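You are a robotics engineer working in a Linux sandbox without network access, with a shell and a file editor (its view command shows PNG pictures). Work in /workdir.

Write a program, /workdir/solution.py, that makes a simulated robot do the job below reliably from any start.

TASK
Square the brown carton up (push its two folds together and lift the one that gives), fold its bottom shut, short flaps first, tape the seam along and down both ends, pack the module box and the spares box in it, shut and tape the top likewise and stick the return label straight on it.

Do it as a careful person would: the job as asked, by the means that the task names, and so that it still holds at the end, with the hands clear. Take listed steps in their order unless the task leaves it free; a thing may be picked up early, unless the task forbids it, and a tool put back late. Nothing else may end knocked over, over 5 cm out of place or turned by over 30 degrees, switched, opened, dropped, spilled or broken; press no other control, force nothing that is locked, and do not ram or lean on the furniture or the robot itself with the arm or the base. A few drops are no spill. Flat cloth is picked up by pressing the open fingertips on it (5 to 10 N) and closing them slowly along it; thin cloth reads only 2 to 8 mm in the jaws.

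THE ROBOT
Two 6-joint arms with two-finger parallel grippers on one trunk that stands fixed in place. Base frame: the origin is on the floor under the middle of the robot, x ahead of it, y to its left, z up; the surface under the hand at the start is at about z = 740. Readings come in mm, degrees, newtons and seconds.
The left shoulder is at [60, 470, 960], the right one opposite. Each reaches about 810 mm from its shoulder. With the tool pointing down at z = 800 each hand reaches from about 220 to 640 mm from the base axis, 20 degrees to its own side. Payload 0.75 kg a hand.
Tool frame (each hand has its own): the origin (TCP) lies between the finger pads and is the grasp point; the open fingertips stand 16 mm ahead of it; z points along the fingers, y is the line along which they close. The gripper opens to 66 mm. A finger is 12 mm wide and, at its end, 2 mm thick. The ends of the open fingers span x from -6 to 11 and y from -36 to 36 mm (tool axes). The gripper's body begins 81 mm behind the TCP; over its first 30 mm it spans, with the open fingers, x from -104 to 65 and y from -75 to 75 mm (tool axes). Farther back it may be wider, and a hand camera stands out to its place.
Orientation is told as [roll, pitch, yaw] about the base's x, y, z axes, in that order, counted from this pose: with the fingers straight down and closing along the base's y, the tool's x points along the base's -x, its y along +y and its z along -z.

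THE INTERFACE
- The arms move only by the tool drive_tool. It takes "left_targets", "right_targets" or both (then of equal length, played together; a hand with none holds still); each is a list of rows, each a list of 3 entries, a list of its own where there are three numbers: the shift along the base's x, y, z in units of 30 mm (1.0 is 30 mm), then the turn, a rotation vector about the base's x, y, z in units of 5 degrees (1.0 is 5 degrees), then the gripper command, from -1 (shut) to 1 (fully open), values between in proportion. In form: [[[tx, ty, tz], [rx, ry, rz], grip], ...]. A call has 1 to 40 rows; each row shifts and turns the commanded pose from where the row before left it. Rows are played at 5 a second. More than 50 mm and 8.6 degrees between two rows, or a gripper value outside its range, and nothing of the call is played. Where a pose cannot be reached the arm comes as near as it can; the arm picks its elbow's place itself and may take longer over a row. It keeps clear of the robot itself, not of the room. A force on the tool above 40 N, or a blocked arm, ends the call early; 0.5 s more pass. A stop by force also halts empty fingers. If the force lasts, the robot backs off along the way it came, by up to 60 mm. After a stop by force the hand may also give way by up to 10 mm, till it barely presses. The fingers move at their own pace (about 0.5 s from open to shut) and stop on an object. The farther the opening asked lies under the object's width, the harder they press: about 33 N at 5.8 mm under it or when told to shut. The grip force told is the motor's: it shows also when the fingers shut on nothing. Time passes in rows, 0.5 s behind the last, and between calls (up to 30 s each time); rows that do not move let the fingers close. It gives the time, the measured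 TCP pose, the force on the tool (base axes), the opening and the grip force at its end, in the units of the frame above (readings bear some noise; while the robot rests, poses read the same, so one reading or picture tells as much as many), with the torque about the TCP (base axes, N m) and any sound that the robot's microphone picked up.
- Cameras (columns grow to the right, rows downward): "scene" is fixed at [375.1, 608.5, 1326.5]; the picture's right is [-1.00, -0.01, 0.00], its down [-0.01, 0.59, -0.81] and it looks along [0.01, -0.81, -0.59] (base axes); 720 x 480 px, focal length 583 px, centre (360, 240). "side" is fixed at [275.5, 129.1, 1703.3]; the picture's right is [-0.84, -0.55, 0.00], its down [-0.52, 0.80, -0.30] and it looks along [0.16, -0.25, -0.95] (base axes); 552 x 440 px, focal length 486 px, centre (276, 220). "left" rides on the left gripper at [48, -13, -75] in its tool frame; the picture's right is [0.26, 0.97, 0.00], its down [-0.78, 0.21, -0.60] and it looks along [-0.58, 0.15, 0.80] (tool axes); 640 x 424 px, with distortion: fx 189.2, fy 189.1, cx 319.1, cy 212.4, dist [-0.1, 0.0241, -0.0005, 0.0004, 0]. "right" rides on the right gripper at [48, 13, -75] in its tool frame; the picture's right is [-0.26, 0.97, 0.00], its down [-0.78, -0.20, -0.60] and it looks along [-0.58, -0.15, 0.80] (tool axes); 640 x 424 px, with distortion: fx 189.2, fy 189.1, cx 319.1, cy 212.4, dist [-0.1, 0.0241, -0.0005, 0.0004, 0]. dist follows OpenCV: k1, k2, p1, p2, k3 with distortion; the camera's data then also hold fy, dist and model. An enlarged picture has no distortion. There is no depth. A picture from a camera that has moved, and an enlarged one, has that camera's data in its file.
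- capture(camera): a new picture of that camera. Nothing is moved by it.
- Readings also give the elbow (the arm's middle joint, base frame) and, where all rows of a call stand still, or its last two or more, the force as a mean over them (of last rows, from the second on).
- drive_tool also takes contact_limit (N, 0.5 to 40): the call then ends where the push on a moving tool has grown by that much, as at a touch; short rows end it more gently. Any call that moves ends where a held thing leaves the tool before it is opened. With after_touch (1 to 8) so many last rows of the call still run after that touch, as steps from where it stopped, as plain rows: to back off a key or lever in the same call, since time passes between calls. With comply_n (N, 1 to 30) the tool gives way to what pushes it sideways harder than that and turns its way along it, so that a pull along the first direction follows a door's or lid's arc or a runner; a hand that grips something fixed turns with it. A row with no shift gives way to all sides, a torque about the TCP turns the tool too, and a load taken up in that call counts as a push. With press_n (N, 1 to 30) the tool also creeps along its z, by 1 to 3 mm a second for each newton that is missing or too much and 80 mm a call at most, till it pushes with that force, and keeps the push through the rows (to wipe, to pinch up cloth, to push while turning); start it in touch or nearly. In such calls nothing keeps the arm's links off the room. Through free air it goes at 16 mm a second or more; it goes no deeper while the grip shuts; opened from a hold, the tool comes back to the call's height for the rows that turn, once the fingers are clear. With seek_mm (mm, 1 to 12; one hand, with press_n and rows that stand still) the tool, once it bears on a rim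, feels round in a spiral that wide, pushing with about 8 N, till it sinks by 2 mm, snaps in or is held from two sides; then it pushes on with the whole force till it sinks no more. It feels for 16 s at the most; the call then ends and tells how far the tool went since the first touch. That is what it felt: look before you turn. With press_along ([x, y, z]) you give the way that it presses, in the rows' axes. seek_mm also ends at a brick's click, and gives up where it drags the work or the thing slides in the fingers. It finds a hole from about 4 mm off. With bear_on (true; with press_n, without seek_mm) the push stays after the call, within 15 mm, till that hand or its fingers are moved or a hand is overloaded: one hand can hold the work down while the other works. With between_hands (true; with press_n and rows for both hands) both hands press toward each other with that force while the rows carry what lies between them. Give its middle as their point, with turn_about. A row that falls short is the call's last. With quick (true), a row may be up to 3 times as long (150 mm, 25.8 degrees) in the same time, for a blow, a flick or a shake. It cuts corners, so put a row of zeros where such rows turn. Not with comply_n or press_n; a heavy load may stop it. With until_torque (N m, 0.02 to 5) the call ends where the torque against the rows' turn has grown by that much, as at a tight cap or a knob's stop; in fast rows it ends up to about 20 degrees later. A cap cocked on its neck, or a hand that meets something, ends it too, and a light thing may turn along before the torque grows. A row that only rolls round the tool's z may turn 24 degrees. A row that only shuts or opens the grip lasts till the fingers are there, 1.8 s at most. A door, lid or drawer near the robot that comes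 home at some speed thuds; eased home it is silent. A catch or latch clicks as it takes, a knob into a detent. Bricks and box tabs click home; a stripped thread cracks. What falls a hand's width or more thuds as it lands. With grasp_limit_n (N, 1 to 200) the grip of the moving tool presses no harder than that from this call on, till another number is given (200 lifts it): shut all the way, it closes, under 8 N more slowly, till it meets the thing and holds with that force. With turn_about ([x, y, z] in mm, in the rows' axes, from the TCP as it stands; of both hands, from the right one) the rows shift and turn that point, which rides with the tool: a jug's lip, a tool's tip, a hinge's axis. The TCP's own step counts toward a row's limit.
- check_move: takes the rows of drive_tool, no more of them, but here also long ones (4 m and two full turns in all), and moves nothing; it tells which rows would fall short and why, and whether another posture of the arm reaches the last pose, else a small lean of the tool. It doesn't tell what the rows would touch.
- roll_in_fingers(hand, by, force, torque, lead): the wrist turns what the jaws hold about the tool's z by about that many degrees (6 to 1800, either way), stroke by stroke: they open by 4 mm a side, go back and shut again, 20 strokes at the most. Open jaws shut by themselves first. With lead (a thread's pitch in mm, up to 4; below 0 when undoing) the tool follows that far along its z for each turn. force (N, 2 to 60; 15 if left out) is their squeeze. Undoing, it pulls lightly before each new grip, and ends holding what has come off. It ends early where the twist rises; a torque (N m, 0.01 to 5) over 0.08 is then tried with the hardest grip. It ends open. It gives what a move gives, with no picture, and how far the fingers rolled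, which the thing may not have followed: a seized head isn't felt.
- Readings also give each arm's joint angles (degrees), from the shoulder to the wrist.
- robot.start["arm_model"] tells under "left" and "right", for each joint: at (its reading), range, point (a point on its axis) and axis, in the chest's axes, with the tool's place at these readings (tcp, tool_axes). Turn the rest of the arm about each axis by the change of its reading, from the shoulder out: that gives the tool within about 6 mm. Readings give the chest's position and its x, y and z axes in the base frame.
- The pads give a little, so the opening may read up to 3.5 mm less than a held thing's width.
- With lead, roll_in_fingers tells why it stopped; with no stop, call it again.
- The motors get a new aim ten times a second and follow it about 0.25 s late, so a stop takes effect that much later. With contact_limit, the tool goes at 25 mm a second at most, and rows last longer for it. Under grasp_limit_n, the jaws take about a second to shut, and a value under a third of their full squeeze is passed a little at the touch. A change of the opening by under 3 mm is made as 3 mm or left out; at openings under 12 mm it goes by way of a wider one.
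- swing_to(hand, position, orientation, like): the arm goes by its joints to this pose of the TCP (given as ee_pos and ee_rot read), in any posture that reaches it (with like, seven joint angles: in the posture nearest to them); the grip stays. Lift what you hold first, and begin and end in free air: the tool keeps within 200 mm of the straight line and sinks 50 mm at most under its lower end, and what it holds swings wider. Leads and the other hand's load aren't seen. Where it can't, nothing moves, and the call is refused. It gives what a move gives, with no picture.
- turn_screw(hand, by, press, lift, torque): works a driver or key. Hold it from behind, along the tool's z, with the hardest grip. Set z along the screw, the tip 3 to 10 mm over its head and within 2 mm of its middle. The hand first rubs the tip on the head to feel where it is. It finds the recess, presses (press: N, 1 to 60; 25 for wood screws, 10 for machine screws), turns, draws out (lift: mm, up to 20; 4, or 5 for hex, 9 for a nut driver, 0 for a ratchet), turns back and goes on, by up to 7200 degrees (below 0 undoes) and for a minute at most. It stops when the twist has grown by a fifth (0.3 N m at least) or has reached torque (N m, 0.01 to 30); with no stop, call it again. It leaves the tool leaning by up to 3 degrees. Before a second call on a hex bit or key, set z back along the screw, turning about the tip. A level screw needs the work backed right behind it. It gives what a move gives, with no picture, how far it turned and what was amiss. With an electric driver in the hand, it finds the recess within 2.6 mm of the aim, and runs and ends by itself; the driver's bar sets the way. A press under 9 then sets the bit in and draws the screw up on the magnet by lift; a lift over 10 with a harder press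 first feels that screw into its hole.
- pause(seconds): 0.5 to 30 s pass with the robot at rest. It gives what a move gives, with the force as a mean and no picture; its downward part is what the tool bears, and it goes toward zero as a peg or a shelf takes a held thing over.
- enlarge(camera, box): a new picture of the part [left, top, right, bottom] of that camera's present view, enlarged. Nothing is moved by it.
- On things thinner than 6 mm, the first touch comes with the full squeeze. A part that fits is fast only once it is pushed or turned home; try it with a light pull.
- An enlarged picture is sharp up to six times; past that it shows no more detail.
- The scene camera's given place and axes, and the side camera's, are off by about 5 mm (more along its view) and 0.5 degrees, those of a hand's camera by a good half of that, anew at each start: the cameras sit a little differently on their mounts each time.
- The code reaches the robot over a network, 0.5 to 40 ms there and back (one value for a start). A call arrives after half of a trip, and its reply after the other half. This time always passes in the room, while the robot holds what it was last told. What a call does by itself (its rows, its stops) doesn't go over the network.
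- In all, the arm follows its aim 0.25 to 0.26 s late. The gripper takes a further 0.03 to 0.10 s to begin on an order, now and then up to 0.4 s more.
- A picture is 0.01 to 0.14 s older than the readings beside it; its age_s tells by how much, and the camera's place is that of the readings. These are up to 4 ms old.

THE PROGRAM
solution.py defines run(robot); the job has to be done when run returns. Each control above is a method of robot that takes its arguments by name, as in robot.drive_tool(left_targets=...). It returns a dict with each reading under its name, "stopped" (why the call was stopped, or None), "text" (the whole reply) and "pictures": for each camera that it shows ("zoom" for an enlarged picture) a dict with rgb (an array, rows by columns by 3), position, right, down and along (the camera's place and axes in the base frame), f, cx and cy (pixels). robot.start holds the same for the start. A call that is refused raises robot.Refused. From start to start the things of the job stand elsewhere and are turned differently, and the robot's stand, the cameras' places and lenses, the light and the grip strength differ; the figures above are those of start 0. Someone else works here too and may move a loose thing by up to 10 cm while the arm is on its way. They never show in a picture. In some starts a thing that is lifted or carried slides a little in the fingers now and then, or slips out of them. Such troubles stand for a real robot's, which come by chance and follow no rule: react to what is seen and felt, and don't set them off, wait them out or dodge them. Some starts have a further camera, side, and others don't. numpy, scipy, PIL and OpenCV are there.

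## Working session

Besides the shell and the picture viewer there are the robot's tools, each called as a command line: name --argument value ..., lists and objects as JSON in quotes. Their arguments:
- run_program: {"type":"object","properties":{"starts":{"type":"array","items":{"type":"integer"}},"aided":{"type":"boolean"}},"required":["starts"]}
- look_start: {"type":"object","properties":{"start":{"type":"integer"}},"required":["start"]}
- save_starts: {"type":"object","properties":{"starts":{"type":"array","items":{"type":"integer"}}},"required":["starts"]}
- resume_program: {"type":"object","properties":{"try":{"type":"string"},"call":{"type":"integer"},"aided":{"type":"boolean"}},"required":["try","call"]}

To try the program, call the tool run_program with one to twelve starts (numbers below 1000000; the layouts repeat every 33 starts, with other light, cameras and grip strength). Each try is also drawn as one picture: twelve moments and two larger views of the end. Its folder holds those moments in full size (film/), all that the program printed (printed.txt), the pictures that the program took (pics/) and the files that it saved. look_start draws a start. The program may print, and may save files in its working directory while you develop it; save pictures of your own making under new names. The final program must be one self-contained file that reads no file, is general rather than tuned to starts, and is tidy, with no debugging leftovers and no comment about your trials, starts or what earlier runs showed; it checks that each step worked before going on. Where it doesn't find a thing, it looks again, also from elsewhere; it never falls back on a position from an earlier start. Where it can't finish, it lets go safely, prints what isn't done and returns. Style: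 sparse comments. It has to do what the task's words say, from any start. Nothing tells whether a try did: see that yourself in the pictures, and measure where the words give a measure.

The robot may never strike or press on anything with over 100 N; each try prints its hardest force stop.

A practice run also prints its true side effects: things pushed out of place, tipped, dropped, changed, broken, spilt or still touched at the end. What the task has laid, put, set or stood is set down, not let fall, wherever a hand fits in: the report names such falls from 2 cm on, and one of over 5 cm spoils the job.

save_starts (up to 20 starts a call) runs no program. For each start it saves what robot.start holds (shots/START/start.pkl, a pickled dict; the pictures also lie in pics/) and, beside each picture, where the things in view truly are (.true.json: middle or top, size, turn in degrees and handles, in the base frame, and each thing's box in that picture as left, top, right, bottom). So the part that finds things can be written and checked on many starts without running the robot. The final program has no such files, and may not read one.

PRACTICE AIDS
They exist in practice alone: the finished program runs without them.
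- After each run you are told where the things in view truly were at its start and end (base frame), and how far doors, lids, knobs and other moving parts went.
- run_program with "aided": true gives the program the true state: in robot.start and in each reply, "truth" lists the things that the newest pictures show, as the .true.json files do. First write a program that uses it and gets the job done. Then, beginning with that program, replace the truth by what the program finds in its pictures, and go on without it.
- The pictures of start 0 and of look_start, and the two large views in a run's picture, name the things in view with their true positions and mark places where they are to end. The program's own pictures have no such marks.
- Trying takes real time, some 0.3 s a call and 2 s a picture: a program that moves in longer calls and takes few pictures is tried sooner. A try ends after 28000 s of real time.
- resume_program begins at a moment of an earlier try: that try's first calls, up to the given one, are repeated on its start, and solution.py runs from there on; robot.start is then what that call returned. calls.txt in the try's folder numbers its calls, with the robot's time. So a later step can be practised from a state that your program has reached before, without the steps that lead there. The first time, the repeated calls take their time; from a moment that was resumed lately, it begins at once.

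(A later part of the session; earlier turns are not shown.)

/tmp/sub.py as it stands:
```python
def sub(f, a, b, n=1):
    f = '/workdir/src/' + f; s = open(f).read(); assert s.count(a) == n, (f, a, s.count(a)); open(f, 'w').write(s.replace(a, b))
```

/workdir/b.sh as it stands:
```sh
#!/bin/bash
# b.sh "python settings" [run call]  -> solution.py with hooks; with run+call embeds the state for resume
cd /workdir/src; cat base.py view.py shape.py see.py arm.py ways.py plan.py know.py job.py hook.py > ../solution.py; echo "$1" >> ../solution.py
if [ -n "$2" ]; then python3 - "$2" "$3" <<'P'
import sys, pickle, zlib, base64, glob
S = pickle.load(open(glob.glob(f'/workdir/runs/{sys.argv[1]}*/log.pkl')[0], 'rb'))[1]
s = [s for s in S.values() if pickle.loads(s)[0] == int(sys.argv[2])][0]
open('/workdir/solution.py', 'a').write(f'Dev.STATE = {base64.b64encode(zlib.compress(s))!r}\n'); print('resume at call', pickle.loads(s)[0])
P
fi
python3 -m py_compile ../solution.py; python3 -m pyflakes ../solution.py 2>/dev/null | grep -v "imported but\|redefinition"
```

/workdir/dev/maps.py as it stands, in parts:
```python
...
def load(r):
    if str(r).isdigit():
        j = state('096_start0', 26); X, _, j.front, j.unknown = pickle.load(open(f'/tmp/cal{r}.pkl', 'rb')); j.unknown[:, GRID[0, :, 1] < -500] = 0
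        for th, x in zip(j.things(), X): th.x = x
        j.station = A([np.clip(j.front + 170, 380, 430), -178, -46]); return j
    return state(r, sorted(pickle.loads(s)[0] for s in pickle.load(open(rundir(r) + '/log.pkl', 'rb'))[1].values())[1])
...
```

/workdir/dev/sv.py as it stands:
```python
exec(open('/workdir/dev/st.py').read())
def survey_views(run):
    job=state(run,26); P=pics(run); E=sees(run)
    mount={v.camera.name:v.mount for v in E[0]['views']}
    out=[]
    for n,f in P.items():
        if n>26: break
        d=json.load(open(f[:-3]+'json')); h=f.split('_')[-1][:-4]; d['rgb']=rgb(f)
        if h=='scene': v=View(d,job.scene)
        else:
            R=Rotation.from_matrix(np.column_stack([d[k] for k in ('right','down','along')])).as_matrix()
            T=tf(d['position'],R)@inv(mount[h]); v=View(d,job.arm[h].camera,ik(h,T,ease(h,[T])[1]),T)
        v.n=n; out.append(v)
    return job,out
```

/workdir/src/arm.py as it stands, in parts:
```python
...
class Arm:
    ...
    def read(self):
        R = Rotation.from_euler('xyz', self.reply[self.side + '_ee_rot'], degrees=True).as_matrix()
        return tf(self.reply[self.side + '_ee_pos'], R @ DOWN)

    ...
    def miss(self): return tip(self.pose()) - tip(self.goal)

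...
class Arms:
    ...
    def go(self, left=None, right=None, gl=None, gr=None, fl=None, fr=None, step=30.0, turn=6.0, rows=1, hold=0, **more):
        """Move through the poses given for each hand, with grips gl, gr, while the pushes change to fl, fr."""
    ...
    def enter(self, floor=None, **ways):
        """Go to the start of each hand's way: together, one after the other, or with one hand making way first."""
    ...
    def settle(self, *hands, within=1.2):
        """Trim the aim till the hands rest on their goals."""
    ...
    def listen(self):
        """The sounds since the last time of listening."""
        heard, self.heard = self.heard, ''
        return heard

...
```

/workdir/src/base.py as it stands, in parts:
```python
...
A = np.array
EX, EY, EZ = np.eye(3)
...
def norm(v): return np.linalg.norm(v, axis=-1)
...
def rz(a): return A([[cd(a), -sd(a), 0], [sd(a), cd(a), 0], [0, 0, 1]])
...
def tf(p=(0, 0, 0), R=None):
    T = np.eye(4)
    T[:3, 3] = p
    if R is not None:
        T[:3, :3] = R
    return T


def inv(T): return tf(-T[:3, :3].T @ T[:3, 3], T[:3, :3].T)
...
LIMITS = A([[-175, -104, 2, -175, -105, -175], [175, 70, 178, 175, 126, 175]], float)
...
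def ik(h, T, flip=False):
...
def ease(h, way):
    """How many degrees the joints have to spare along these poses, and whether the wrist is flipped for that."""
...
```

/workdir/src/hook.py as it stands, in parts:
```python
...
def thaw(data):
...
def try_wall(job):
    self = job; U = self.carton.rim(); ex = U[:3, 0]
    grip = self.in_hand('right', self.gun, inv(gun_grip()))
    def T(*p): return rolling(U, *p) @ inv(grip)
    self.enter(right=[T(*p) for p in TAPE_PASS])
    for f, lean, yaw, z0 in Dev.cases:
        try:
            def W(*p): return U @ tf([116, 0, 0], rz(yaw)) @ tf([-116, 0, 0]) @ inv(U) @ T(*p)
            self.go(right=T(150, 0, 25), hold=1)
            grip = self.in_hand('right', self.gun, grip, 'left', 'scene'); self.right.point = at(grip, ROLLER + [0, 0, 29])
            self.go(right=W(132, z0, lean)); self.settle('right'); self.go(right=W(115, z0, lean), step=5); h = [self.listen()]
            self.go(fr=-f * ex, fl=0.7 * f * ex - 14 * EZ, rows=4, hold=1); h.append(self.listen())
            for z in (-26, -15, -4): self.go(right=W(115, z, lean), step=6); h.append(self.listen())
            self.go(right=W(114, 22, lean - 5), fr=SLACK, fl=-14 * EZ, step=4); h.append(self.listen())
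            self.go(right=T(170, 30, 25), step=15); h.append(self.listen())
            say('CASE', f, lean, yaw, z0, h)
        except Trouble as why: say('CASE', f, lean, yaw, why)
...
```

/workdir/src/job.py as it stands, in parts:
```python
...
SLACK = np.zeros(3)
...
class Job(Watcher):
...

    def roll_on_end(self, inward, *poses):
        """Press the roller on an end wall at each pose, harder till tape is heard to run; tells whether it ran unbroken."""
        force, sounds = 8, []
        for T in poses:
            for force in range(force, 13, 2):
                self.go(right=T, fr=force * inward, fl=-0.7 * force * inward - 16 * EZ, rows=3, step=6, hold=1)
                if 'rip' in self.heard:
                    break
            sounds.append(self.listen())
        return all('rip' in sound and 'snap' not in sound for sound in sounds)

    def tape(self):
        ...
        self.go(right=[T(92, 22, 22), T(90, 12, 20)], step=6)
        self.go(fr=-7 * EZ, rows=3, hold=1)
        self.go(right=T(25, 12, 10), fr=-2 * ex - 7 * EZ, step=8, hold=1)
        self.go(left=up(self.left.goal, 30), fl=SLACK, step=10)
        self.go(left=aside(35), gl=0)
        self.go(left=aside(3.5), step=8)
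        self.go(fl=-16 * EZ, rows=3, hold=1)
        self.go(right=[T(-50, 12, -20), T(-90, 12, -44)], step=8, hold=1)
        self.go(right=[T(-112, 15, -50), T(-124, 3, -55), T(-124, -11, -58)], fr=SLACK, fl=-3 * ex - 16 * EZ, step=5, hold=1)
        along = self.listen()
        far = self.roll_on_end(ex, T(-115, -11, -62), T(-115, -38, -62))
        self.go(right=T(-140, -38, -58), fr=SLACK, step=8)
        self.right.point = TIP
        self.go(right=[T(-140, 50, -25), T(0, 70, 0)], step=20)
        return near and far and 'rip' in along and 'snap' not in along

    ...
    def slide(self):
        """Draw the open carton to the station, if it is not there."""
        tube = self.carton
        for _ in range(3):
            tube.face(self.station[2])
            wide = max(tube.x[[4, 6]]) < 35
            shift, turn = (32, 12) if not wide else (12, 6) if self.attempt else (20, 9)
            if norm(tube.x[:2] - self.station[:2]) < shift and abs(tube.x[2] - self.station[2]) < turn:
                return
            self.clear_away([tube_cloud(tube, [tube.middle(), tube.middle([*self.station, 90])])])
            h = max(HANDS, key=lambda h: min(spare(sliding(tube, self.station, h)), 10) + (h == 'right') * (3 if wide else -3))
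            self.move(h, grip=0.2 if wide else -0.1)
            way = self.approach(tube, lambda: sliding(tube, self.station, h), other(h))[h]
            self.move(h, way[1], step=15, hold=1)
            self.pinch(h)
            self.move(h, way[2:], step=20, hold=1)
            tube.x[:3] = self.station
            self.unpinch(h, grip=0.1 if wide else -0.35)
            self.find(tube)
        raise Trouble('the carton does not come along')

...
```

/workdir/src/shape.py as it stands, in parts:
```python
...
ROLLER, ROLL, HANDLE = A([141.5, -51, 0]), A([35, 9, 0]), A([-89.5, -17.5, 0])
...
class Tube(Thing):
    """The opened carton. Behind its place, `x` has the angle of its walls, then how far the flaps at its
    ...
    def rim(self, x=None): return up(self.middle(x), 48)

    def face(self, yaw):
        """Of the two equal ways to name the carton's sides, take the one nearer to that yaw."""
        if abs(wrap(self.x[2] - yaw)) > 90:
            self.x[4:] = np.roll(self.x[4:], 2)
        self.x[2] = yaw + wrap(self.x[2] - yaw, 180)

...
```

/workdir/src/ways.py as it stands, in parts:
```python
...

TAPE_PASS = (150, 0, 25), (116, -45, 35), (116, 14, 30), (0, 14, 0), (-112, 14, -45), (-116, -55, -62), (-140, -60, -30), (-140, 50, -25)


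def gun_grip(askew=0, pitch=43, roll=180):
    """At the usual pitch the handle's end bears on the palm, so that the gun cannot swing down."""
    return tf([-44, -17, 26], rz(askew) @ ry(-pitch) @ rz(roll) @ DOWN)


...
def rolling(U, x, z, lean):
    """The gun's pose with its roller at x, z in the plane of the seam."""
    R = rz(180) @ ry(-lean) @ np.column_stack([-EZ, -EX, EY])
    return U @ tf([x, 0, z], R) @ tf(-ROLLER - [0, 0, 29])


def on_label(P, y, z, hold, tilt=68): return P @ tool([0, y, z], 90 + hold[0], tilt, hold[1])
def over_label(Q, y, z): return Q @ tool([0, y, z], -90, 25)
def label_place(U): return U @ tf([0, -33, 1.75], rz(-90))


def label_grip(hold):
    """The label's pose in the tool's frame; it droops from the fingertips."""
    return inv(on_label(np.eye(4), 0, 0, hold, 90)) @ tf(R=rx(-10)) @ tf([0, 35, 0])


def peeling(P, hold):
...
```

```bash
cd /workdir; grep -n "def plan_flip" -B1 -A26 src/plan.py; grep -n "def plan_station" -A14 src/plan.py; grep -n "def flip_clouds" -A8 src/plan.py; grep "SEE carton\|station" runs/139_start140/log.txt | awk 'NR>=14 && NR<=34' | cut -c1-130
```

```text
72-
73:def plan_flip(tube, room, front):
74-    """Where to land the carton when it is turned over, and which way round to turn it."""
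75-    best = -999, None
76-    shape = at(inv(up(tube.pose(), 97)), cloud(tube.faces(tube.x), 30))
77-    X = places(np.arange(max(340, front + 120), 461, 20), tube.x[1] + np.arange(10, 111, 20), tube.x[2] - 67 + A([-24, -12, 0, 12, 24]))
78-    for x in X[np.argsort(norm(X - tube.x[:3] - [-10, 40, -67]))]:
79-        for sense in (1, -1):
80-            ways, path = flipping(tube.x, x, sense)
81-            clear = min(room(np.vstack([at(M, shape) for M in path[-8:]])).min(),
82-                        *(room(hand_cloud(way[-5:], 66)).min() for way in ways.values()))
83-            if clear - 10 > best[0]:
84-                best = max(best, (min(spare(ways), clear - 10), (x, sense)), key=lambda pair: pair[0])
85-        if best[0] > 7:
86-            break
87-    if best[0] < 1:
88-        raise Trouble('there is no room to turn the carton over')
89-    return best[1]
90-
91-
92-def flip_clouds(tube, x, sense):
93-    ways, path = flipping(tube.x, x, sense)
94-    shape = at(inv(up(tube.pose(), 97)), cloud(tube.faces(tube.x), 30))
95-    landed = Tube('upright', x)
96-    return [np.vstack([at(M, shape) for M in path] + [cloud(landed.faces(landed.x), 30)])] + [hand_cloud(way, 66) for way in ways.values()]
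97-
98-
99-def plan_carry(h, thing, Q, room, P=None, margin=0):
35:def plan_station(room, front):
36-    """Where the carton is to stand while it is shut and packed."""
37-    X = places([np.clip(front + 170, 380, 430)], np.arange(-170, -85, 8), [-46])
38-    clear = room(spread_out(X, cloud(block([0, 0, 10], [207, 147, 1]), 10))).min(1)
39-    return X[clear.clip(0, 25).argmax()]
40-
41-
42-def plan_squaring(flat, boxes, room, front, station, slack=0):
43-    """Where to square the carton up, and the clouds of points that this sweeps."""
44-    C0, slab, core = flat.pose(), cloud(flat.local, 15), cloud(block([69.5, 0, 6], [315, 218, 1]), 15)
45-    tubes = [Tube('lying', [0, 0, 0], a) for a in (22, 45, 90, 115, OVERBEND)]
46-    walls = np.vstack([cloud(t.faces(t.x), 20) - BENCH * EZ for t in tubes])
47-    parts = [low(hand_cloud(way), 130) for way in squaring(np.eye(4)).values()] + [low(np.vstack([slab, walls]), 130)]
48-    X = np.vstack([flat.x, places(np.arange(300, 481, 10), np.arange(-220, 161, 10), np.arange(-110, -49, 5))])
49-    edge = np.minimum(spread_out(X, A([[-110, 0, 0], [255, 0, 0]]))[..., 0].min(1) - 30, X[:, 0] + 70 * cd(X[:, 2]) - 95)
92:def flip_clouds(tube, x, sense):
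93-    ways, path = flipping(tube.x, x, sense)
94-    shape = at(inv(up(tube.pose(), 97)), cloud(tube.faces(tube.x), 30))
95-    landed = Tube('upright', x)
96-    return [np.vstack([at(M, shape) for M in path] + [cloud(landed.faces(landed.x), 30)])] + [hand_cloud(way, 66) for way in ways.values()]
97-
98-
99-def plan_carry(h, thing, Q, room, P=None, margin=0):
100-    """A way on which that hand brings the box from P to Q, or None."""
[209] SEE carton inverted [423 -172 -52 84 3 0 3 4] m0.74 s141 err [0 -2 -0 -0 2 -0 1 3] z859 up-1.000
[218] SEE carton inverted [417 -169 -53 91 -1 101 3 100] m0.78 s131 err [1 -2 -1 0 -2 -2 1 8] z859 up-1.000
[231] SEE carton inverted [417 -169 -53 91 0 90 56 90] m0.86 s126 err [1 -2 -0 0 -1 3 0 2] z859 up-1.000
[248] SEE carton inverted [415 -172 -57 94 92 90 37 90] m0.63 s54 err [5 1 -4 3 1 0 5 0] z859 up-1.000
[263] SEE carton inverted [410 -176 -52 91 90 90 90 90] m0.76 s119 err [2 -3 1 -0 -0 0 3 0] z859 up-1.000 of [119, 33, 66, 101, 11
[321] SEE carton inverted [431 -167 -43 92 89 90 87 90] m0.91 s226 err [2 -3 -0 1 -1 0 -4 0] z859 up-1.000 of [226, 74, 125, 214, 
[335] SEE carton inverted [432 -169 -42 90 90 90 90 90] m0.92 s209 err [3 -5 0 -2 -0 0 -0 0] z859 up-1.000 of [209, 184]
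[340] SEE carton inverted [432 -170 -43 90 90 90 90 90] m0.80 s129 err [3 -5 -0 -2 -0 0 -0 0] z859 up-1.000
[348] SEE carton inverted [429 -166 -43 90 90 90 90 90] m0.74 s80 err [-1 -3 -0 -2 -0 0 -0 0] z859 up-1.000
[361] SEE carton inverted [434 -166 -42 90 90 90 90 90] m0.88 s148 err [4 -2 1 -2 -0 0 -0 0] z859 up-1.000 of [147, 112]
[420] SEE carton inverted [445 -160 -34 90 90 90 90 90] m0.91 s229 err [3 -4 1 -2 -0 0 -0 0] z859 up-1.000 of [229, 186]
[432] SEE carton inverted [446 -160 -34 90 90 90 90 90] m0.92 s218 err [4 -4 0 -2 -0 0 -0 0] z859 up-1.000 of [217, 181]
[437] SEE carton inverted [444 -161 -35 90 90 90 90 90] m0.81 s144 err [3 -5 -0 -2 -0 0 -0 0] z859 up-1.000
[445] SEE carton inverted [447 -161 -35 90 90 90 90 90] m0.74 s85 err [4 -6 -1 -2 -0 0 -0 0] z859 up-1.000
[458] SEE carton inverted [446 -158 -34 90 90 90 90 90] m0.88 s166 err [4 -2 0 -2 -0 0 -0 0] z859 up-1.000 of [165, 108]
[489] SEE carton inverted [444 -159 -35 90 90 90 90 90] m0.90 s214 err [3 -4 -0 -2 -0 0 -0 0] z859 up-1.000 of [214, 191]
[494] SEE carton inverted [443 -160 -35 90 90 90 90 90] m0.79 s138 err [3 -5 -0 -2 -0 0 -0 0] z859 up-1.000
[502] SEE carton inverted [446 -160 -35 90 90 90 90 90] m0.76 s84 err [4 -6 -1 -2 -0 0 -0 0] z859 up-1.000
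[515] SEE carton inverted [445 -156 -34 90 90 90 90 90] m0.89 s158 err [4 -2 1 -2 -0 0 -0 0] z859 up-1.000 of [157, 106]
[546] SEE carton inverted [443 -158 -34 90 90 90 90 90] m0.91 s215 err [3 -4 0 -2 -0 0 -0 0] z859 up-1.000 of [215, 175]
[551] SEE carton inverted [442 -158 -35 90 90 90 90 90] m0.78 s131 err [3 -5 -0 -2 -0 0 -0 0] z859 up-1.000
```

```bash
cd /workdir; python3 - <<'E'
exec(open('/workdir/dev/st.py').read())
grip = inv(gun_grip())
for st in ('inverted',):
  for y in (-170, -130, -90):
    print(st, 'y', y, ' yaw -62..-30')
    for x in (350, 380, 410, 430, 445, 460):
        row=[]
        for yaw in range(-62,-29,4):
            U = Tube(st, [x,y,yaw], 90, [90]*4).rim()
            row.append(ease('right', [rolling(U,*p) @ inv(grip) for p in TAPE_PASS])[0])
        print('  ', x, A(row).round())
U = Tube('inverted', [446,-158,-34], 90, [90]*4).rim()
print([round(ease('right', [rolling(U,*p) @ inv(grip)])[0]) for p in TAPE_PASS])
print(LIMITS)
for p in TAPE_PASS: print(p, ik('right', rolling(U,*p) @ inv(grip), False).round(), ik('right', rolling(U,*p) @ inv(grip), True).round())
E
grep -n "def ease" -A22 src/base.py
```

```text
inverted y -170  yaw -62..-30
   350 [16. 22. 27. 30. 30. 30. 29. 29. 28.]
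   380 [16. 22. 28. 31. 31. 30. 30. 29. 28.]
   410 [16. 22. 28. 31. 31. 31. 30. 28. 14.]
   430 [ 15.  22.  27.  32.  31.  31.  29.  15. -99.]
   445 [ 15.  22.  27.  32.  32.  30.  20. -99. -99.]
   460 [ 14.  21.  27.  32.  32.  25.   1. -99. -99.]
inverted y -130  yaw -62..-30
   350 [-99.   9.  17.  23.  28.  31.  31.  30.  30.]
   380 [-99.   9.  18.  24.  29.  31.  31.  30.  30.]
   410 [-99.   9.  18.  24.  30.  32.  31.  28.  11.]
   430 [-99.   9.  18.  24.  30.  32.  29.  13. -99.]
   445 [-99.   8.  17.  24.  30.  31.  20. -99. -99.]
   460 [-99.   7.  17.  24.  29.  25. -99. -99. -99.]
inverted y -90  yaw -62..-30
   350 [-99. -99. -99.  11.  19.  25.  30.  31.  31.]
   380 [-99. -99. -99.  12.  20.  26.  31.  32.  29.]
   410 [-99. -99. -99.  13.  21.  27.  32.  26.   2.]
   430 [-99. -99. -99.  13.  21.  27.  27.   7. -99.]
   445 [-99. -99. -99.  13.  21.  27.  16. -99. -99.]
   460 [-99. -99. -99.  12.  20.  23. -99. -99. -99.]
[-99, 15, 6, 45, 45, 45, 45, 45]
[[-175. -104.    2. -175. -105. -175.]
 [ 175.   70.  178.  175.  126.  175.]]
138:def ease(h, way):
139-    """How many degrees the joints have to spare along these poses, and whether the wrist is flipped for that."""
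140-    way, best = dense(way), (-99.0, False)
141-    P = A([at(T, HULL[:, :3]) for T in way])
142-    beyond = P[..., ::2] - TRUNK, np.dstack([norm((P - SHOULDER[h])[..., :2]), P[..., 2]]) - PILLAR
143-    off_body = (np.minimum(norm(A(beyond).clip(0)), norm(P - SHOULDER[h]) - 85) - HULL[:, 3]).min()
144-    for flip in (False, True):
145-        Q = [ik(h, way[0], flip)]
146-        for T in way:
147-            if Q[-1] is not None:
148-                Q.append(follow(h, T, Q[-1]))
149-        if Q[-1] is None:
150-            break
151-        Q = A(Q)
152-        spare = min((Q - LIMITS[0]).min(), (LIMITS[1] - Q).min(), Q[:, 2].min() - BEND - 5,
153-                    45 - np.abs(np.diff(Q, axis=0)).max(), 2 * np.abs(Q[:, 4]).min() - 8, off_body)
154-        best = max(best, (float(spare), flip))
155-        if spare > 10:
156-            break
157-    return best
158-
159-
160-def swing(h, q0, q1, floor, outline):Traceback (most recent call last):
  File "<stdin>", line 15, in <module>
AttributeError: 'NoneType' object has no attribute 'round'
```

```bash
cd /workdir; python3 - <<'E'
exec(open('/workdir/dev/st.py').read())
grip = inv(gun_grip())
for st in ('inverted','upright'):
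  for x in ([430,-90,-54],[430,-90,-50],[380,-130,-62],[446,-158,-34]):
    U = Tube(st, x, 90, [90]*4).rim()
    print(st, x, [round(ease('right', [rolling(U,*p) @ inv(grip)])[0]) for p in TAPE_PASS], [round(ease('right', [rolling(U,*p) @ inv(grip) for p in TAPE_PASS[i:i+2]])[0]) for i in range(7)])
    print('   ', [None if (q:=ik('right', rolling(U,*p) @ inv(grip), False)) is None else q.round().tolist() for p in TAPE_PASS[2:5]])
S=set()
for f in sorted(glob.glob('runs/1[2-3]*/log.pkl')):
    try:
        St = pickle.load(open(f,'rb'))[1]; d = thaw(list(St.values())[-1])[2]; n=int(f.split('start')[1].split('/')[0]); S.add((n%33, *d['station'].round().astype(int).tolist()))
    except Exception as e: pass
print(sorted({s[0]:s for s in S}.values()))
E
```

```text
inverted [430, -90, -54] [45, 45, 45, 45, 17, -99, 34, 21] [40, 41, 33, 17, -99, -99, 21]
    [[6.0, 16.0, 83.0, 52.0, 56.0, -37.0], [44.0, 5.0, 87.0, -9.0, 42.0, 13.0], [83.0, 47.0, 33.0, -60.0, 86.0, 23.0]]
inverted [430, -90, -50] [45, 43, 45, 45, 32, 13, 39, 32] [41, 41, 34, 32, 13, 13, 32]
    [[7.0, 21.0, 76.0, 52.0, 61.0, -38.0], [43.0, 5.0, 87.0, -3.0, 41.0, 4.0], [84.0, 38.0, 49.0, -60.0, 80.0, 27.0]]
inverted [380, -130, -62] [45, 45, 45, 45, 19, -99, 36, 28] [40, 40, 30, 19, -99, -99, 28]
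    [[0.0, -2.0, 107.0, 55.0, 51.0, -42.0], [49.0, -7.0, 101.0, -23.0, 43.0, 32.0], [85.0, 46.0, 35.0, -62.0, 95.0, 28.0]]
inverted [446, -158, -34] [-99, 15, 6, 45, 45, 45, 45, 45] [-99, 6, 6, 30, 39, 38, 38]
    [[2.0, 52.0, 22.0, 52.0, 91.0, -32.0], [28.0, 3.0, 89.0, 28.0, 48.0, -40.0], [83.0, 5.0, 101.0, -65.0, 57.0, 37.0]]
upright [430, -90, -54] [45, 42, 45, 45, 24, -99, 31, 39] [40, 41, 29, 24, -99, -99, 31]
    [[6.0, 20.0, 91.0, 60.0, 50.0, -49.0], [44.0, 6.0, 98.0, -13.0, 29.0, 17.0], [83.0, 46.0, 49.0, -61.0, 79.0, 35.0]]
upright [430, -90, -50] [45, 38, 45, 45, 31, 8, 35, 44] [38, 38, 30, 30, 8, 8, 35]
    [[7.0, 24.0, 85.0, 58.0, 54.0, -49.0], [43.0, 7.0, 98.0, -4.0, 29.0, 6.0], [84.0, 39.0, 60.0, -63.0, 74.0, 38.0]]
upright [380, -130, -62] [45, 45, 45, 45, 25, -99, 33, 42] [39, 39, 22, 25, -99, -99, 33]
    [[0.0, 2.0, 116.0, 66.0, 45.0, -57.0], [49.0, -5.0, 112.0, -30.0, 31.0, 41.0], [85.0, 45.0, 50.0, -61.0, 88.0, 41.0]]
upright [446, -158, -34] [20, 15, 23, 45, 45, 20, 45, 45] [15, 15, 23, 22, 20, 20, 36]
    [[2.0, 47.0, 44.0, 53.0, 80.0, -46.0], [28.0, 5.0, 100.0, 35.0, 37.0, -50.0], [83.0, 9.0, 109.0, -74.0, 53.0, 51.0]]
[(0, 420, -170, -46), (1, 430, -170, -46), (2, 410, -170, -46), (3, 380, -170, -46), (5, 430, -170, -46), (6, 380, -170, -46), (8, 430, -170, -46), (11, 380, -170, -46), (12, 430, -170, -46), (14, 410, -178, -46), (15, 380, -146, -46), (16, 380, -170, -46), (17, 415, -90, -46), (18, 380, -170, -46), (19, 410, -170, -46), (20, 380, -170, -46), (22, 380, -170, -46), (23, 415, -170, -46), (24, 380, -170, -46), (25, 380, -122, -46), (26, 430, -170, -46), (27, 380, -170, -46), (28, 380, -170, -46), (29, 380, -170, -46), (30, 410, -170, -46), (31, 430, -170, -46), (32, 410, -170, -46)]
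```

```bash
cd /workdir/src; PYTHONPATH=/tmp python3 - <<'E'
from sub import sub
sub('ways.py', """TAPE_PASS = (150, 0, 25), (116, -45, 35), (116, 14, 30), (0, 14, 0), (-112, 14, -45), (-116, -55, -62), (-140, -60, -30), (-140, 50, -25)


""", "")
sub('ways.py', """    return U @ tf([x, 0, z], R) @ tf(-ROLLER - [0, 0, 29])

""", """    return U @ tf([x, 0, z], R) @ tf(-ROLLER - [0, 0, 29])


def taping(U, grip):
    poses = (150, -8, 27), (116, -40, 37), (114, 22, 30), (0, 14, 0), (-112, 14, -48), (-116, -48, -62), (-140, -48, -58), (-140, 50, -25)
    return [rolling(U, *p) @ inv(grip) for p in poses]


def in_tape_reach(tube):
    \"\"\"With something to spare, as the carton turns a little while its flaps are folded.\"\"\"
    return all(ease('right', taping(tube.rim() @ tf(R=rz(turn)), inv(gun_grip())))[0] > 1 for turn in (-4, 4))

""")
sub('plan.py', """    return X[clear.clip(0, 25).argmax()]
""", """    x, y, yaw = X[clear.clip(0, 25).argmax()]
    return A([x, y, yaw + np.interp(y, [-140, -90], [0, 3])])
""")
sub('job.py', """        for _ in range(3):
            tube.face(self.station[2])""", """        for i in range(3):
            tube.face(self.station[2])""")
sub('job.py', """            if norm(tube.x[:2] - self.station[:2]) < shift and abs(tube.x[2] - self.station[2]) < turn:
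""", """            off = tube.x[:3] - self.station
            if norm(off[:2]) < shift and abs(off[2]) < turn and (i or in_tape_reach(tube)):
""")
sub('job.py', "self.enter(right=[T(*p) for p in TAPE_PASS])", "self.enter(right=taping(U, grip))")
sub('job.py', '''    def roll_on_end(self, inward, *poses):
        """Press the roller on an end wall at each pose, harder till tape is heard to run; tells whether it ran unbroken."""
        force, sounds = 8, []
        for T in poses:
            for force in range(force, 13, 2):
                self.go(right=T, fr=force * inward, fl=-0.7 * force * inward - 16 * EZ, rows=3, step=6, hold=1)
                if 'rip' in self.heard:
                    break
            sounds.append(self.listen())
        return all('rip' in sound and 'snap' not in sound for sound in sounds)
''', '''    def roll_on_end(self, inward, start, end):
        """Roll along an end wall, pressing harder till tape is heard to run; tells whether it did."""
        force, before = 8, ''
        for T in (start, end):
            before += self.listen()
            for force in range(force, 13, 2):
                self.go(right=T, fr=force * inward, fl=-0.7 * force * inward - 16 * EZ, rows=3, step=6, hold=1)
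                if self.heard or self.right.miss()[2] > 12:
                    break
        return 'snap' not in before and self.heard.startswith('rip')
''')
sub('job.py', """        self.go(right=[T(-112, 15, -50), T(-124, 3, -55), T(-124, -11, -58)], fr=SLACK, fl=-3 * ex - 16 * EZ, step=5, hold=1)
        along = self.listen()
        far = self.roll_on_end(ex, T(-115, -11, -62), T(-115, -38, -62))
        self.go(right=T(-140, -38, -58), fr=SLACK, step=8)
""", """        self.go(right=[T(-112, 15, -50), T(-124, 3, -55)], fr=SLACK, fl=-3 * ex - 16 * EZ, step=5)
        along = self.listen()
        for z in (-17, -25):  # close under the rim the gun may catch
            self.go(right=T(-125, z, -58), fr=SLACK, fl=-3 * ex - 16 * EZ, step=5, hold=1)
            self.settle('right', within=3)
            far = self.roll_on_end(ex, T(-115, z, -62), T(-115, z - 26, -62))
            if self.right.miss()[2] < 12:
                break
        self.go(right=T(-140, z - 26, -58), fr=SLACK, step=8)
""")
sub('job.py', "return near and far and 'rip' in along and 'snap' not in along", "return near and far and along.count('rip') > 5 and 'snap' not in along")
sub('hook.py', "self.enter(right=[T(*p) for p in TAPE_PASS])", "self.enter(right=taping(U, grip))")
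E
grep -n "TAPE_PASS" *.py ../dev/dry2.py; grep -n "heard" ../dev/dry2.py; sed -n '/def roll_on_end/,/def ends_taped/p' job.py
```

```text
3:Arms.call = lambda self, name, **k: (setattr(Dev, 'n', Dev.n + 1), name == 'swing_to' and print('  hop', k['hand'], A(k['position']).round()), dict(stopped=None, text='', heard='rip'))[2]
31:    j.label, j.held, j.hold, j.attempt, j.heard, j.fold_height, j.homes = return_label(), None, None, 0, "", 0, {}
    def roll_on_end(self, inward, start, end):
        """Roll along an end wall, pressing harder till tape is heard to run; tells whether it did."""
        force, before = 8, ''
        for T in (start, end):
            before += self.listen()
            for force in range(force, 13, 2):
                self.go(right=T, fr=force * inward, fl=-0.7 * force * inward - 16 * EZ, rows=3, step=6, hold=1)
                if self.heard or self.right.miss()[2] > 12:
                    break
        return 'snap' not in before and self.heard.startswith('rip')

    def tape(self):
        """Roll the tape up one end, along the seam and down the other end; tells whether it was heard to run so."""
        U = self.carton.rim()
        grip = self.in_hand('right', self.gun, inv(gun_grip()))

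        def T(*p): return rolling(U, *p) @ inv(grip)
        def aside(z): return U @ tool([-70, 55, z], -50, 45)

        self.enter(right=taping(U, grip))
        grip = self.in_hand('right', self.gun, grip, 'left', 'scene')
        if self.gun.match < 0.5 and self.attempt < 2:
            raise Trouble('the tape gun has turned in the fingers')
        ex, self.right.point = U[:3, 0], at(grip, ROLLER + [0, 0, 29])
        self.go(right=T(132, -37, 35))
        self.settle('right')
        self.listen()
        self.go(right=T(115, -37, 35), step=5)
        near = self.roll_on_end(-ex, T(115, -37, 37), T(115, -4, 37))
        self.go(right=T(114, 22, 30), fr=SLACK, fl=-14 * EZ, step=4)
        self.go(right=[T(92, 22, 22), T(90, 12, 20)], step=6)
        self.go(fr=-7 * EZ, rows=3, hold=1)
        self.go(right=T(25, 12, 10), fr=-2 * ex - 7 * EZ, step=8, hold=1)
        self.go(left=up(self.left.goal, 30), fl=SLACK, step=10)
        self.go(left=aside(35), gl=0)
        self.go(left=aside(3.5), step=8)
        self.go(fl=-16 * EZ, rows=3, hold=1)
        self.go(right=[T(-50, 12, -20), T(-90, 12, -44)], step=8, hold=1)
        self.go(right=[T(-112, 15, -50), T(-124, 3, -55)], fr=SLACK, fl=-3 * ex - 16 * EZ, step=5)
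        along = self.listen()
        for z in (-17, -25):  # close under the rim the gun may catch
            self.go(right=T(-125, z, -58), fr=SLACK, fl=-3 * ex - 16 * EZ, step=5, hold=1)
            self.settle('right', within=3)
            far = self.roll_on_end(ex, T(-115, z, -62), T(-115, z - 26, -62))
            if self.right.miss()[2] < 12:
                break
        self.go(right=T(-140, z - 26, -58), fr=SLACK, step=8)
        self.right.point = TIP
        self.go(right=[T(-140, 50, -25), T(0, 70, 0)], step=20)
        return near and far and along.count('rip') > 5 and 'snap' not in along

    def ends_taped(self):
```

```bash
cd /workdir/src; PYTHONPATH=/tmp python3 - <<'E'
from sub import sub
sub('job.py', '''    def roll_on_end(self, inward, start, end):
        """Roll along an end wall, pressing harder till tape is heard to run; tells whether it did."""
        force, before = 8, ''
        for T in (start, end):
            before += self.listen()
            for force in range(force, 13, 2):
                self.go(right=T, fr=force * inward, fl=-0.7 * force * inward - 16 * EZ, rows=3, step=6, hold=1)
                if self.heard or self.right.miss()[2] > 12:
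                    break
        return 'snap' not in before and self.heard.startswith('rip')
''', '''    def roll_on_end(self, inward, *poses):
        """Press the roller on an end wall at each pose, harder till tape is heard to run; returns the sounds at each."""
        force, sounds = 8, []
        for T in poses:
            for force in range(force, 13, 2):
                self.go(right=T, fr=force * inward, fl=-0.7 * force * inward - 16 * EZ, rows=3, step=6, hold=1)
                if 'rip' in self.heard or self.right.miss()[2] > 13:
                    break
            sounds.append(self.listen())
        return sounds
''')
sub('job.py', "near = self.roll_on_end(-ex, T(115, -37, 37), T(115, -4, 37))", "_, near = self.roll_on_end(-ex, T(115, -37, 37), T(115, -4, 37))")
sub('job.py', """fl=-3 * ex - 16 * EZ, step=5)
        along = self.listen()
        for z in (-17, -25):  # close under the rim the gun may catch
            self.go(right=T(-125, z, -58), fr=SLACK, fl=-3 * ex - 16 * EZ, step=5, hold=1)
            self.settle('right', within=3)
            far = self.roll_on_end(ex, T(-115, z, -62), T(-115, z - 26, -62))
            if self.right.miss()[2] < 12:
                break
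""", """fl=-3 * ex - 16 * EZ, step=5, hold=1)
        along = self.listen()
        for z in A([-17, -26]) - np.clip(self.right.miss()[2], -3, 7):  # close under the rim the gun may catch
            self.go(right=T(-125, z, -58), fr=SLACK, fl=-3 * ex - 16 * EZ, step=5, hold=1)
            corner, far = self.roll_on_end(ex, T(-115, z, -62), T(-115, z - 26, -62))
            along += corner
            if far or self.right.miss()[2] < 13:
                break
""")
sub('job.py', "return near and far and along.count('rip') > 5 and 'snap' not in along", "return 'rip' in near and along.count('rip') > 6 and far.startswith('rip') and 'snap' not in near + along")
E
cd ..; sed -i "s/heard='rip'/heard='rip, rip'/" dev/dry2.py; ./b.sh "Dev.tries = 1; Dev.last=3; Dev.instead=watch_tape" 139_start147 309
```

```text
resume at call 309
```

resume_program --try "runs/139_start147" --call 309 --aided true

```text
start 147: the program ran to its end; ended at 649 s after 98 calls; force stops 0; side effects: none; picture: runs/141_start147/film.png
truly, at the start (base frame, mm): brown carton middle [319.0, -3.0, 742.0], turned -101.0 degrees; module box middle [344.0, 173.0, 755.0], turned 1.0 degrees; brown carton inside top [278.0, 5.0, 813.0], turned -101.0 degrees; spares box middle [273.0, 297.0, 756.0], turned 134.0 degrees; return label middle [503.0, 219.0, 815.0], turned -114.0 degrees; guide pin middle [390.0, 460.0, 753.0], turned -87.0 degrees; brown carton left wall middle [325.0, 26.0, 748.0], turned to 2.0 degrees (shut 90.0, open 0.0); guide pin middle [450.0, 460.0, 753.0], turned -95.0 degrees; brown carton left top flap middle [404.0, 11.0, 748.0], turned to 0.0 degrees (shut 90.0, open 0.0); brown carton front top flap middle [402.0, -20.0, 742.0], turned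 to 0.0 degrees (shut 90.0, open 0.0); brown carton back wall middle [292.0, -141.0, 751.0], turned to 178.0 degrees (shut 90.0, open 0.0); brown carton back top flap middle [374.0, -157.0, 751.0], turned to 0.0 degrees (shut 90.0, open 0.0); power socket middle [325.0, 460.0, 749.0], turned 3.0 degrees; label feeder middle [533.0, 206.0, 777.0], turned -114.0 degrees; brown carton left bottom flap middle [247.0, 42.0, 748.0], turned to 0.0 degrees (shut 90.0, open 0.0); brown carton front bottom flap middle [237.0, 13.0, 742.0], turned to 0.0 degrees (shut 90.0, open 0.0)
truly, at the end (base frame, mm): brown carton middle [308.0, -194.0, 859.0], turned -45.0 degrees; module box middle [419.0, 330.0, 755.0], turned 0.0 degrees; brown carton inside top [360.0, -144.0, 901.0], turned -45.0 degrees; spares box middle [267.0, 377.0, 756.0], turned 113.0 degrees; return label middle [503.0, 219.0, 815.0], turned -114.0 degrees; brown carton left bottom flap middle [313.0, -97.0, 903.0], turned to 90.0 degrees (shut 90.0, open 0.0); brown carton front bottom flap middle [334.0, -169.0, 907.0], turned to 90.3 degrees (shut 90.0, open 0.0); brown carton back bottom flap middle [386.0, -119.0, 907.0], turned to 90.3 degrees (shut 90.0, open 0.0); brown carton left wall middle [288.0, -71.0, 859.0], turned to 89.6 degrees (shut 90.0, open 0.0); brown carton right bottom flap middle [406.0, -191.0, 903.0], turned to 90.0 degrees (shut 90.0, open 0.0); brown carton back wall middle [411.0, -94.0, 859.0], turned to 90.4 degrees (shut 90.0, open 0.0); brown carton right wall middle [431.0, -217.0, 859.0], turned to 89.6 degrees (shut 90.0, open 0.0); brown carton left top flap middle [288.0, -71.0, 779.0], turned to 0.0 degrees (shut 90.0, open 0.0); brown carton front top flap middle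 [309.0, -194.0, 775.0], turned to 1.2 degrees (shut 90.0, open 0.0); brown carton back top flap middle [411.0, -94.0, 775.0], turned to 1.1 degrees (shut 90.0, open 0.0); brown carton right top flap middle [431.0, -217.0, 779.0], turned to -0.0 degrees (shut 90.0, open 0.0)
truly, parts that move: brown carton left wall turns from 90 (shut) to 0 (open) degrees: 2 at the start, 2 to 89.7 on the way, 89.6 at the end; brown carton left top flap turns from 90 (shut) to 0 (open) degrees: 0 at the start, 0 to 0 on the way, 0 at the end; brown carton front top flap turns from 90 (shut) to 0 (open) degrees: 0 at the start, 0 to 6.2 on the way, 1.2 at the end; brown carton back wall turns from 90 (shut) to 0 (open) degrees: 178 at the start, 90.3 to 178 on the way, 90.4 at the end; brown carton back top flap turns from 90 (shut) to 0 (open) degrees: 0 at the start, -3 to 1.5 on the way, 1.1 at the end; brown carton left bottom flap turns from 90 (shut) to 0 (open) degrees: 0 at the start, 0 to 90 on the way, 90 at the end; brown carton front bottom flap turns from 90 (shut) to 0 (open) degrees: 0 at the start, 0 to 90.3 on the way, 90.3 at the end; brown carton back bottom flap turns from 90 (shut) to 0 (open) degrees: 90.3 at the start, 90.3 to 90.3 on the way, 90.3 at the end
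```

```bash
cd /workdir; W=150 ./L 141_start147 309 420 | grep -v "SEE\|put_ba\|set_do\|review" | tail -22
```

```text
[358]  roller believed [19 -3 11] true [18 -4 11] dlean 0.3 carton [-6 2 -49] yaw -1
[359] g:2282 l [354 -63 917] e[2 0 6] F[0 1 8] w33.2
[362]  roller believed [19 -3 11] true [18 -4 11] dlean 0.3 carton [-6 2 -49] yaw -1
[363] g:2282 l [353 -64 917] e[2 0 5] F[-1 2 23] w32.9
[366]  roller believed [19 -3 11] true [17 -5 12] dlean 0.8 carton [-5 2 -49] yaw -1
[367] g:2282 r [227 2 1068] e[-12 10 -3] 3d F[0 -11 -5] w21.7 heard: rip, rip, rip, rip, rip
[370]  roller believed [-112 1 5] true [-109 -4 5] dlean 0.3 carton [-6 3 -49] yaw -1
[371] g:2282 l [353 -63 917] e[2 1 5] F[9 -14 24] w32.9 | r [197 38 1049] e[1 3 9] 1d F[1 -14 -8] w21.7
[374]  roller believed [-126 6 10] true [-124 1 11] dlean 0.1 carton [-6 3 -49] yaw -1
[375] g:2282 l [353 -63 917] e[2 1 5] F[8 -10 25] w32.9 | r [191 43 1016] e[1 3 9] 1d F[-1 1 0] w21.7
[378]  roller believed [-127 5 -16] true [-125 -1 -15] dlean 0.3 carton [-6 3 -49] yaw -1
[379] g:2282 l [354 -62 917] e[3 2 5] F[7 -9 22] w33.2 | r [196 39 1011] e[4 -1 14] 2d F[-4 5 1] w22.0 heard: rip
[382]  roller believed [-111 4 -9] true [-115 -3 -17] dlean -3.1 carton [-5 5 -49] yaw 0
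[383] g:2282 l [354 -61 917] e[3 2 5] F[7 -8 22] w33.2 | r [196 38 986] e[5 -1 14] 2d F[-5 5 2] w22.0 heard: rip
[386]  roller believed [-109 4 -33] true [-115 -4 -41] dlean -3.2 carton [-5 6 -49] yaw 0
[387] g:2282 r [178 57 991] e[-2 6 10] 1d F[3 -16 -4] w22.0
[390]  roller believed [-145 6 -41] true [-152 -2 -47] dlean -3.2 carton [-5 5 -48] yaw 0
[391] g:2282 r [400 -166 1164] e[4 0 8] 1d F[-6 -4 -11] w22.0 heard: snap
[394]  roller believed [5 6 78] true [0 -1 79] dlean -1.7 carton [-6 5 -48] yaw 0
[394] WHOLE True
[395] watch_:2293 l [353 -61 923] e[1 3 -3] 1d F[2 -3 -5] w32.9
[396] watch_:2293 l [357 -14 990] e[1 1 -1] F[8 -10 -1] w32.9
```

```bash
cd /workdir/src; PYTHONPATH=/tmp python3 - <<'E'
from sub import sub
sub('job.py', "if 'rip' in self.heard or self.right.miss()[2] > 13:", "if 'rip' in self.heard:")
sub('job.py', "if far or self.right.miss()[2] < 13:", "if far:")
sub('job.py', "np.clip(self.right.miss()[2], -3, 7)", "np.clip(self.right.miss()[2], -3, 9)")
E
cd ..; cat /tmp/lay.txt | tr '\n' ' '; nproc; for r in $(cat /tmp/lay.txt | tr ' ' '\n' | grep -E "start(17|50|83|25|58|12|45|78)$"); do (python3 dev/dry2.py $r | grep -v hop | tail -12 > /tmp/dry_$r.txt) & done; wait; tail -n 12 /tmp/dry_*start{17,50,83,25,58,12}.txt 2>/dev/null | cut -c1-150
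```

```text
127_start33 127_start34 127_start35 131_start69 109_start4 131_start38 133_start72 108_start7 131_start41 109_start9 108_start10 131_start44 109_start12 114_start13 122_start47 127_start81 131_start49 127_start83 127_start84 131_start52 122_start53 115_start21 122_start22 126_start23 131_start57 127_start58 126_start26 133_start60 133_start61 126_start29 126_start30 126_start31 126_start32 2
==> /tmp/dry_127_start83.txt <==
127_start83
  station [415. -90. -43.]
  carry left module box [440. 375.]
  drag [380.  60. -90.]

==> /tmp/dry_127_start58.txt <==
127_start58
  station [ 380.  -122.   -44.9]
  carry left module box [290. 420.]
  drag [ 370.   10. -105.]

==> /tmp/dry_109_start12.txt <==
109_start12
  station [ 430. -170.  -46.]
  carry left module box [450. 195.]
  carry left spares box [375. 120.]
  drag [ 380. -120.  -75.]Traceback (most recent call last):
  File "/workdir/dev/dry2.py", line 47, in <module>
    j.away = []; j.attempt = 0; j.station = plan_station(j.room(j.carton, *j.boxes), j.front); print('  station', j.station); dry(j)
                                                                                                                              ~~~^^^
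  File "/workdir/dev/dry2.py", line 35, in dry
    try: step()
         ~~~~^^
  File "<string>", line 437, in seal
  File "<string>", line 190, in ends_taped
  File "<string>", line 416, in ends_taped
  File "<string>", line 217, in tape_shows
AttributeError: 'V' object has no attribute 'rgb'
Traceback (most recent call last):
  File "/workdir/dev/dry2.py", line 47, in <module>
    j.away = []; j.attempt = 0; j.station = plan_station(j.room(j.carton, *j.boxes), j.front); print('  station', j.station); dry(j)
                                                                                                                              ~~~^^^
  File "/workdir/dev/dry2.py", line 35, in dry
    try: step()
         ~~~~^^
  File "<string>", line 437, in seal
  File "<string>", line 190, in ends_taped
  File "<string>", line 416, in ends_taped
  File "<string>", line 217, in tape_shows
AttributeError: 'V' object has no attribute 'rgb'
Traceback (most recent call last):
  File "/workdir/dev/dry2.py", line 47, in <module>
    j.away = []; j.attempt = 0; j.station = plan_station(j.room(j.carton, *j.boxes), j.front); print('  station', j.station); dry(j)
                                                                                                                              ~~~^^^
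  File "/workdir/dev/dry2.py", line 35, in dry
    try: step()
         ~~~~^^
  File "<string>", line 437, in seal
  File "<string>", line 190, in ends_taped
  File "<string>", line 416, in ends_taped
  File "<string>", line 217, in tape_shows
AttributeError: 'V' object has no attribute 'rgb'
```

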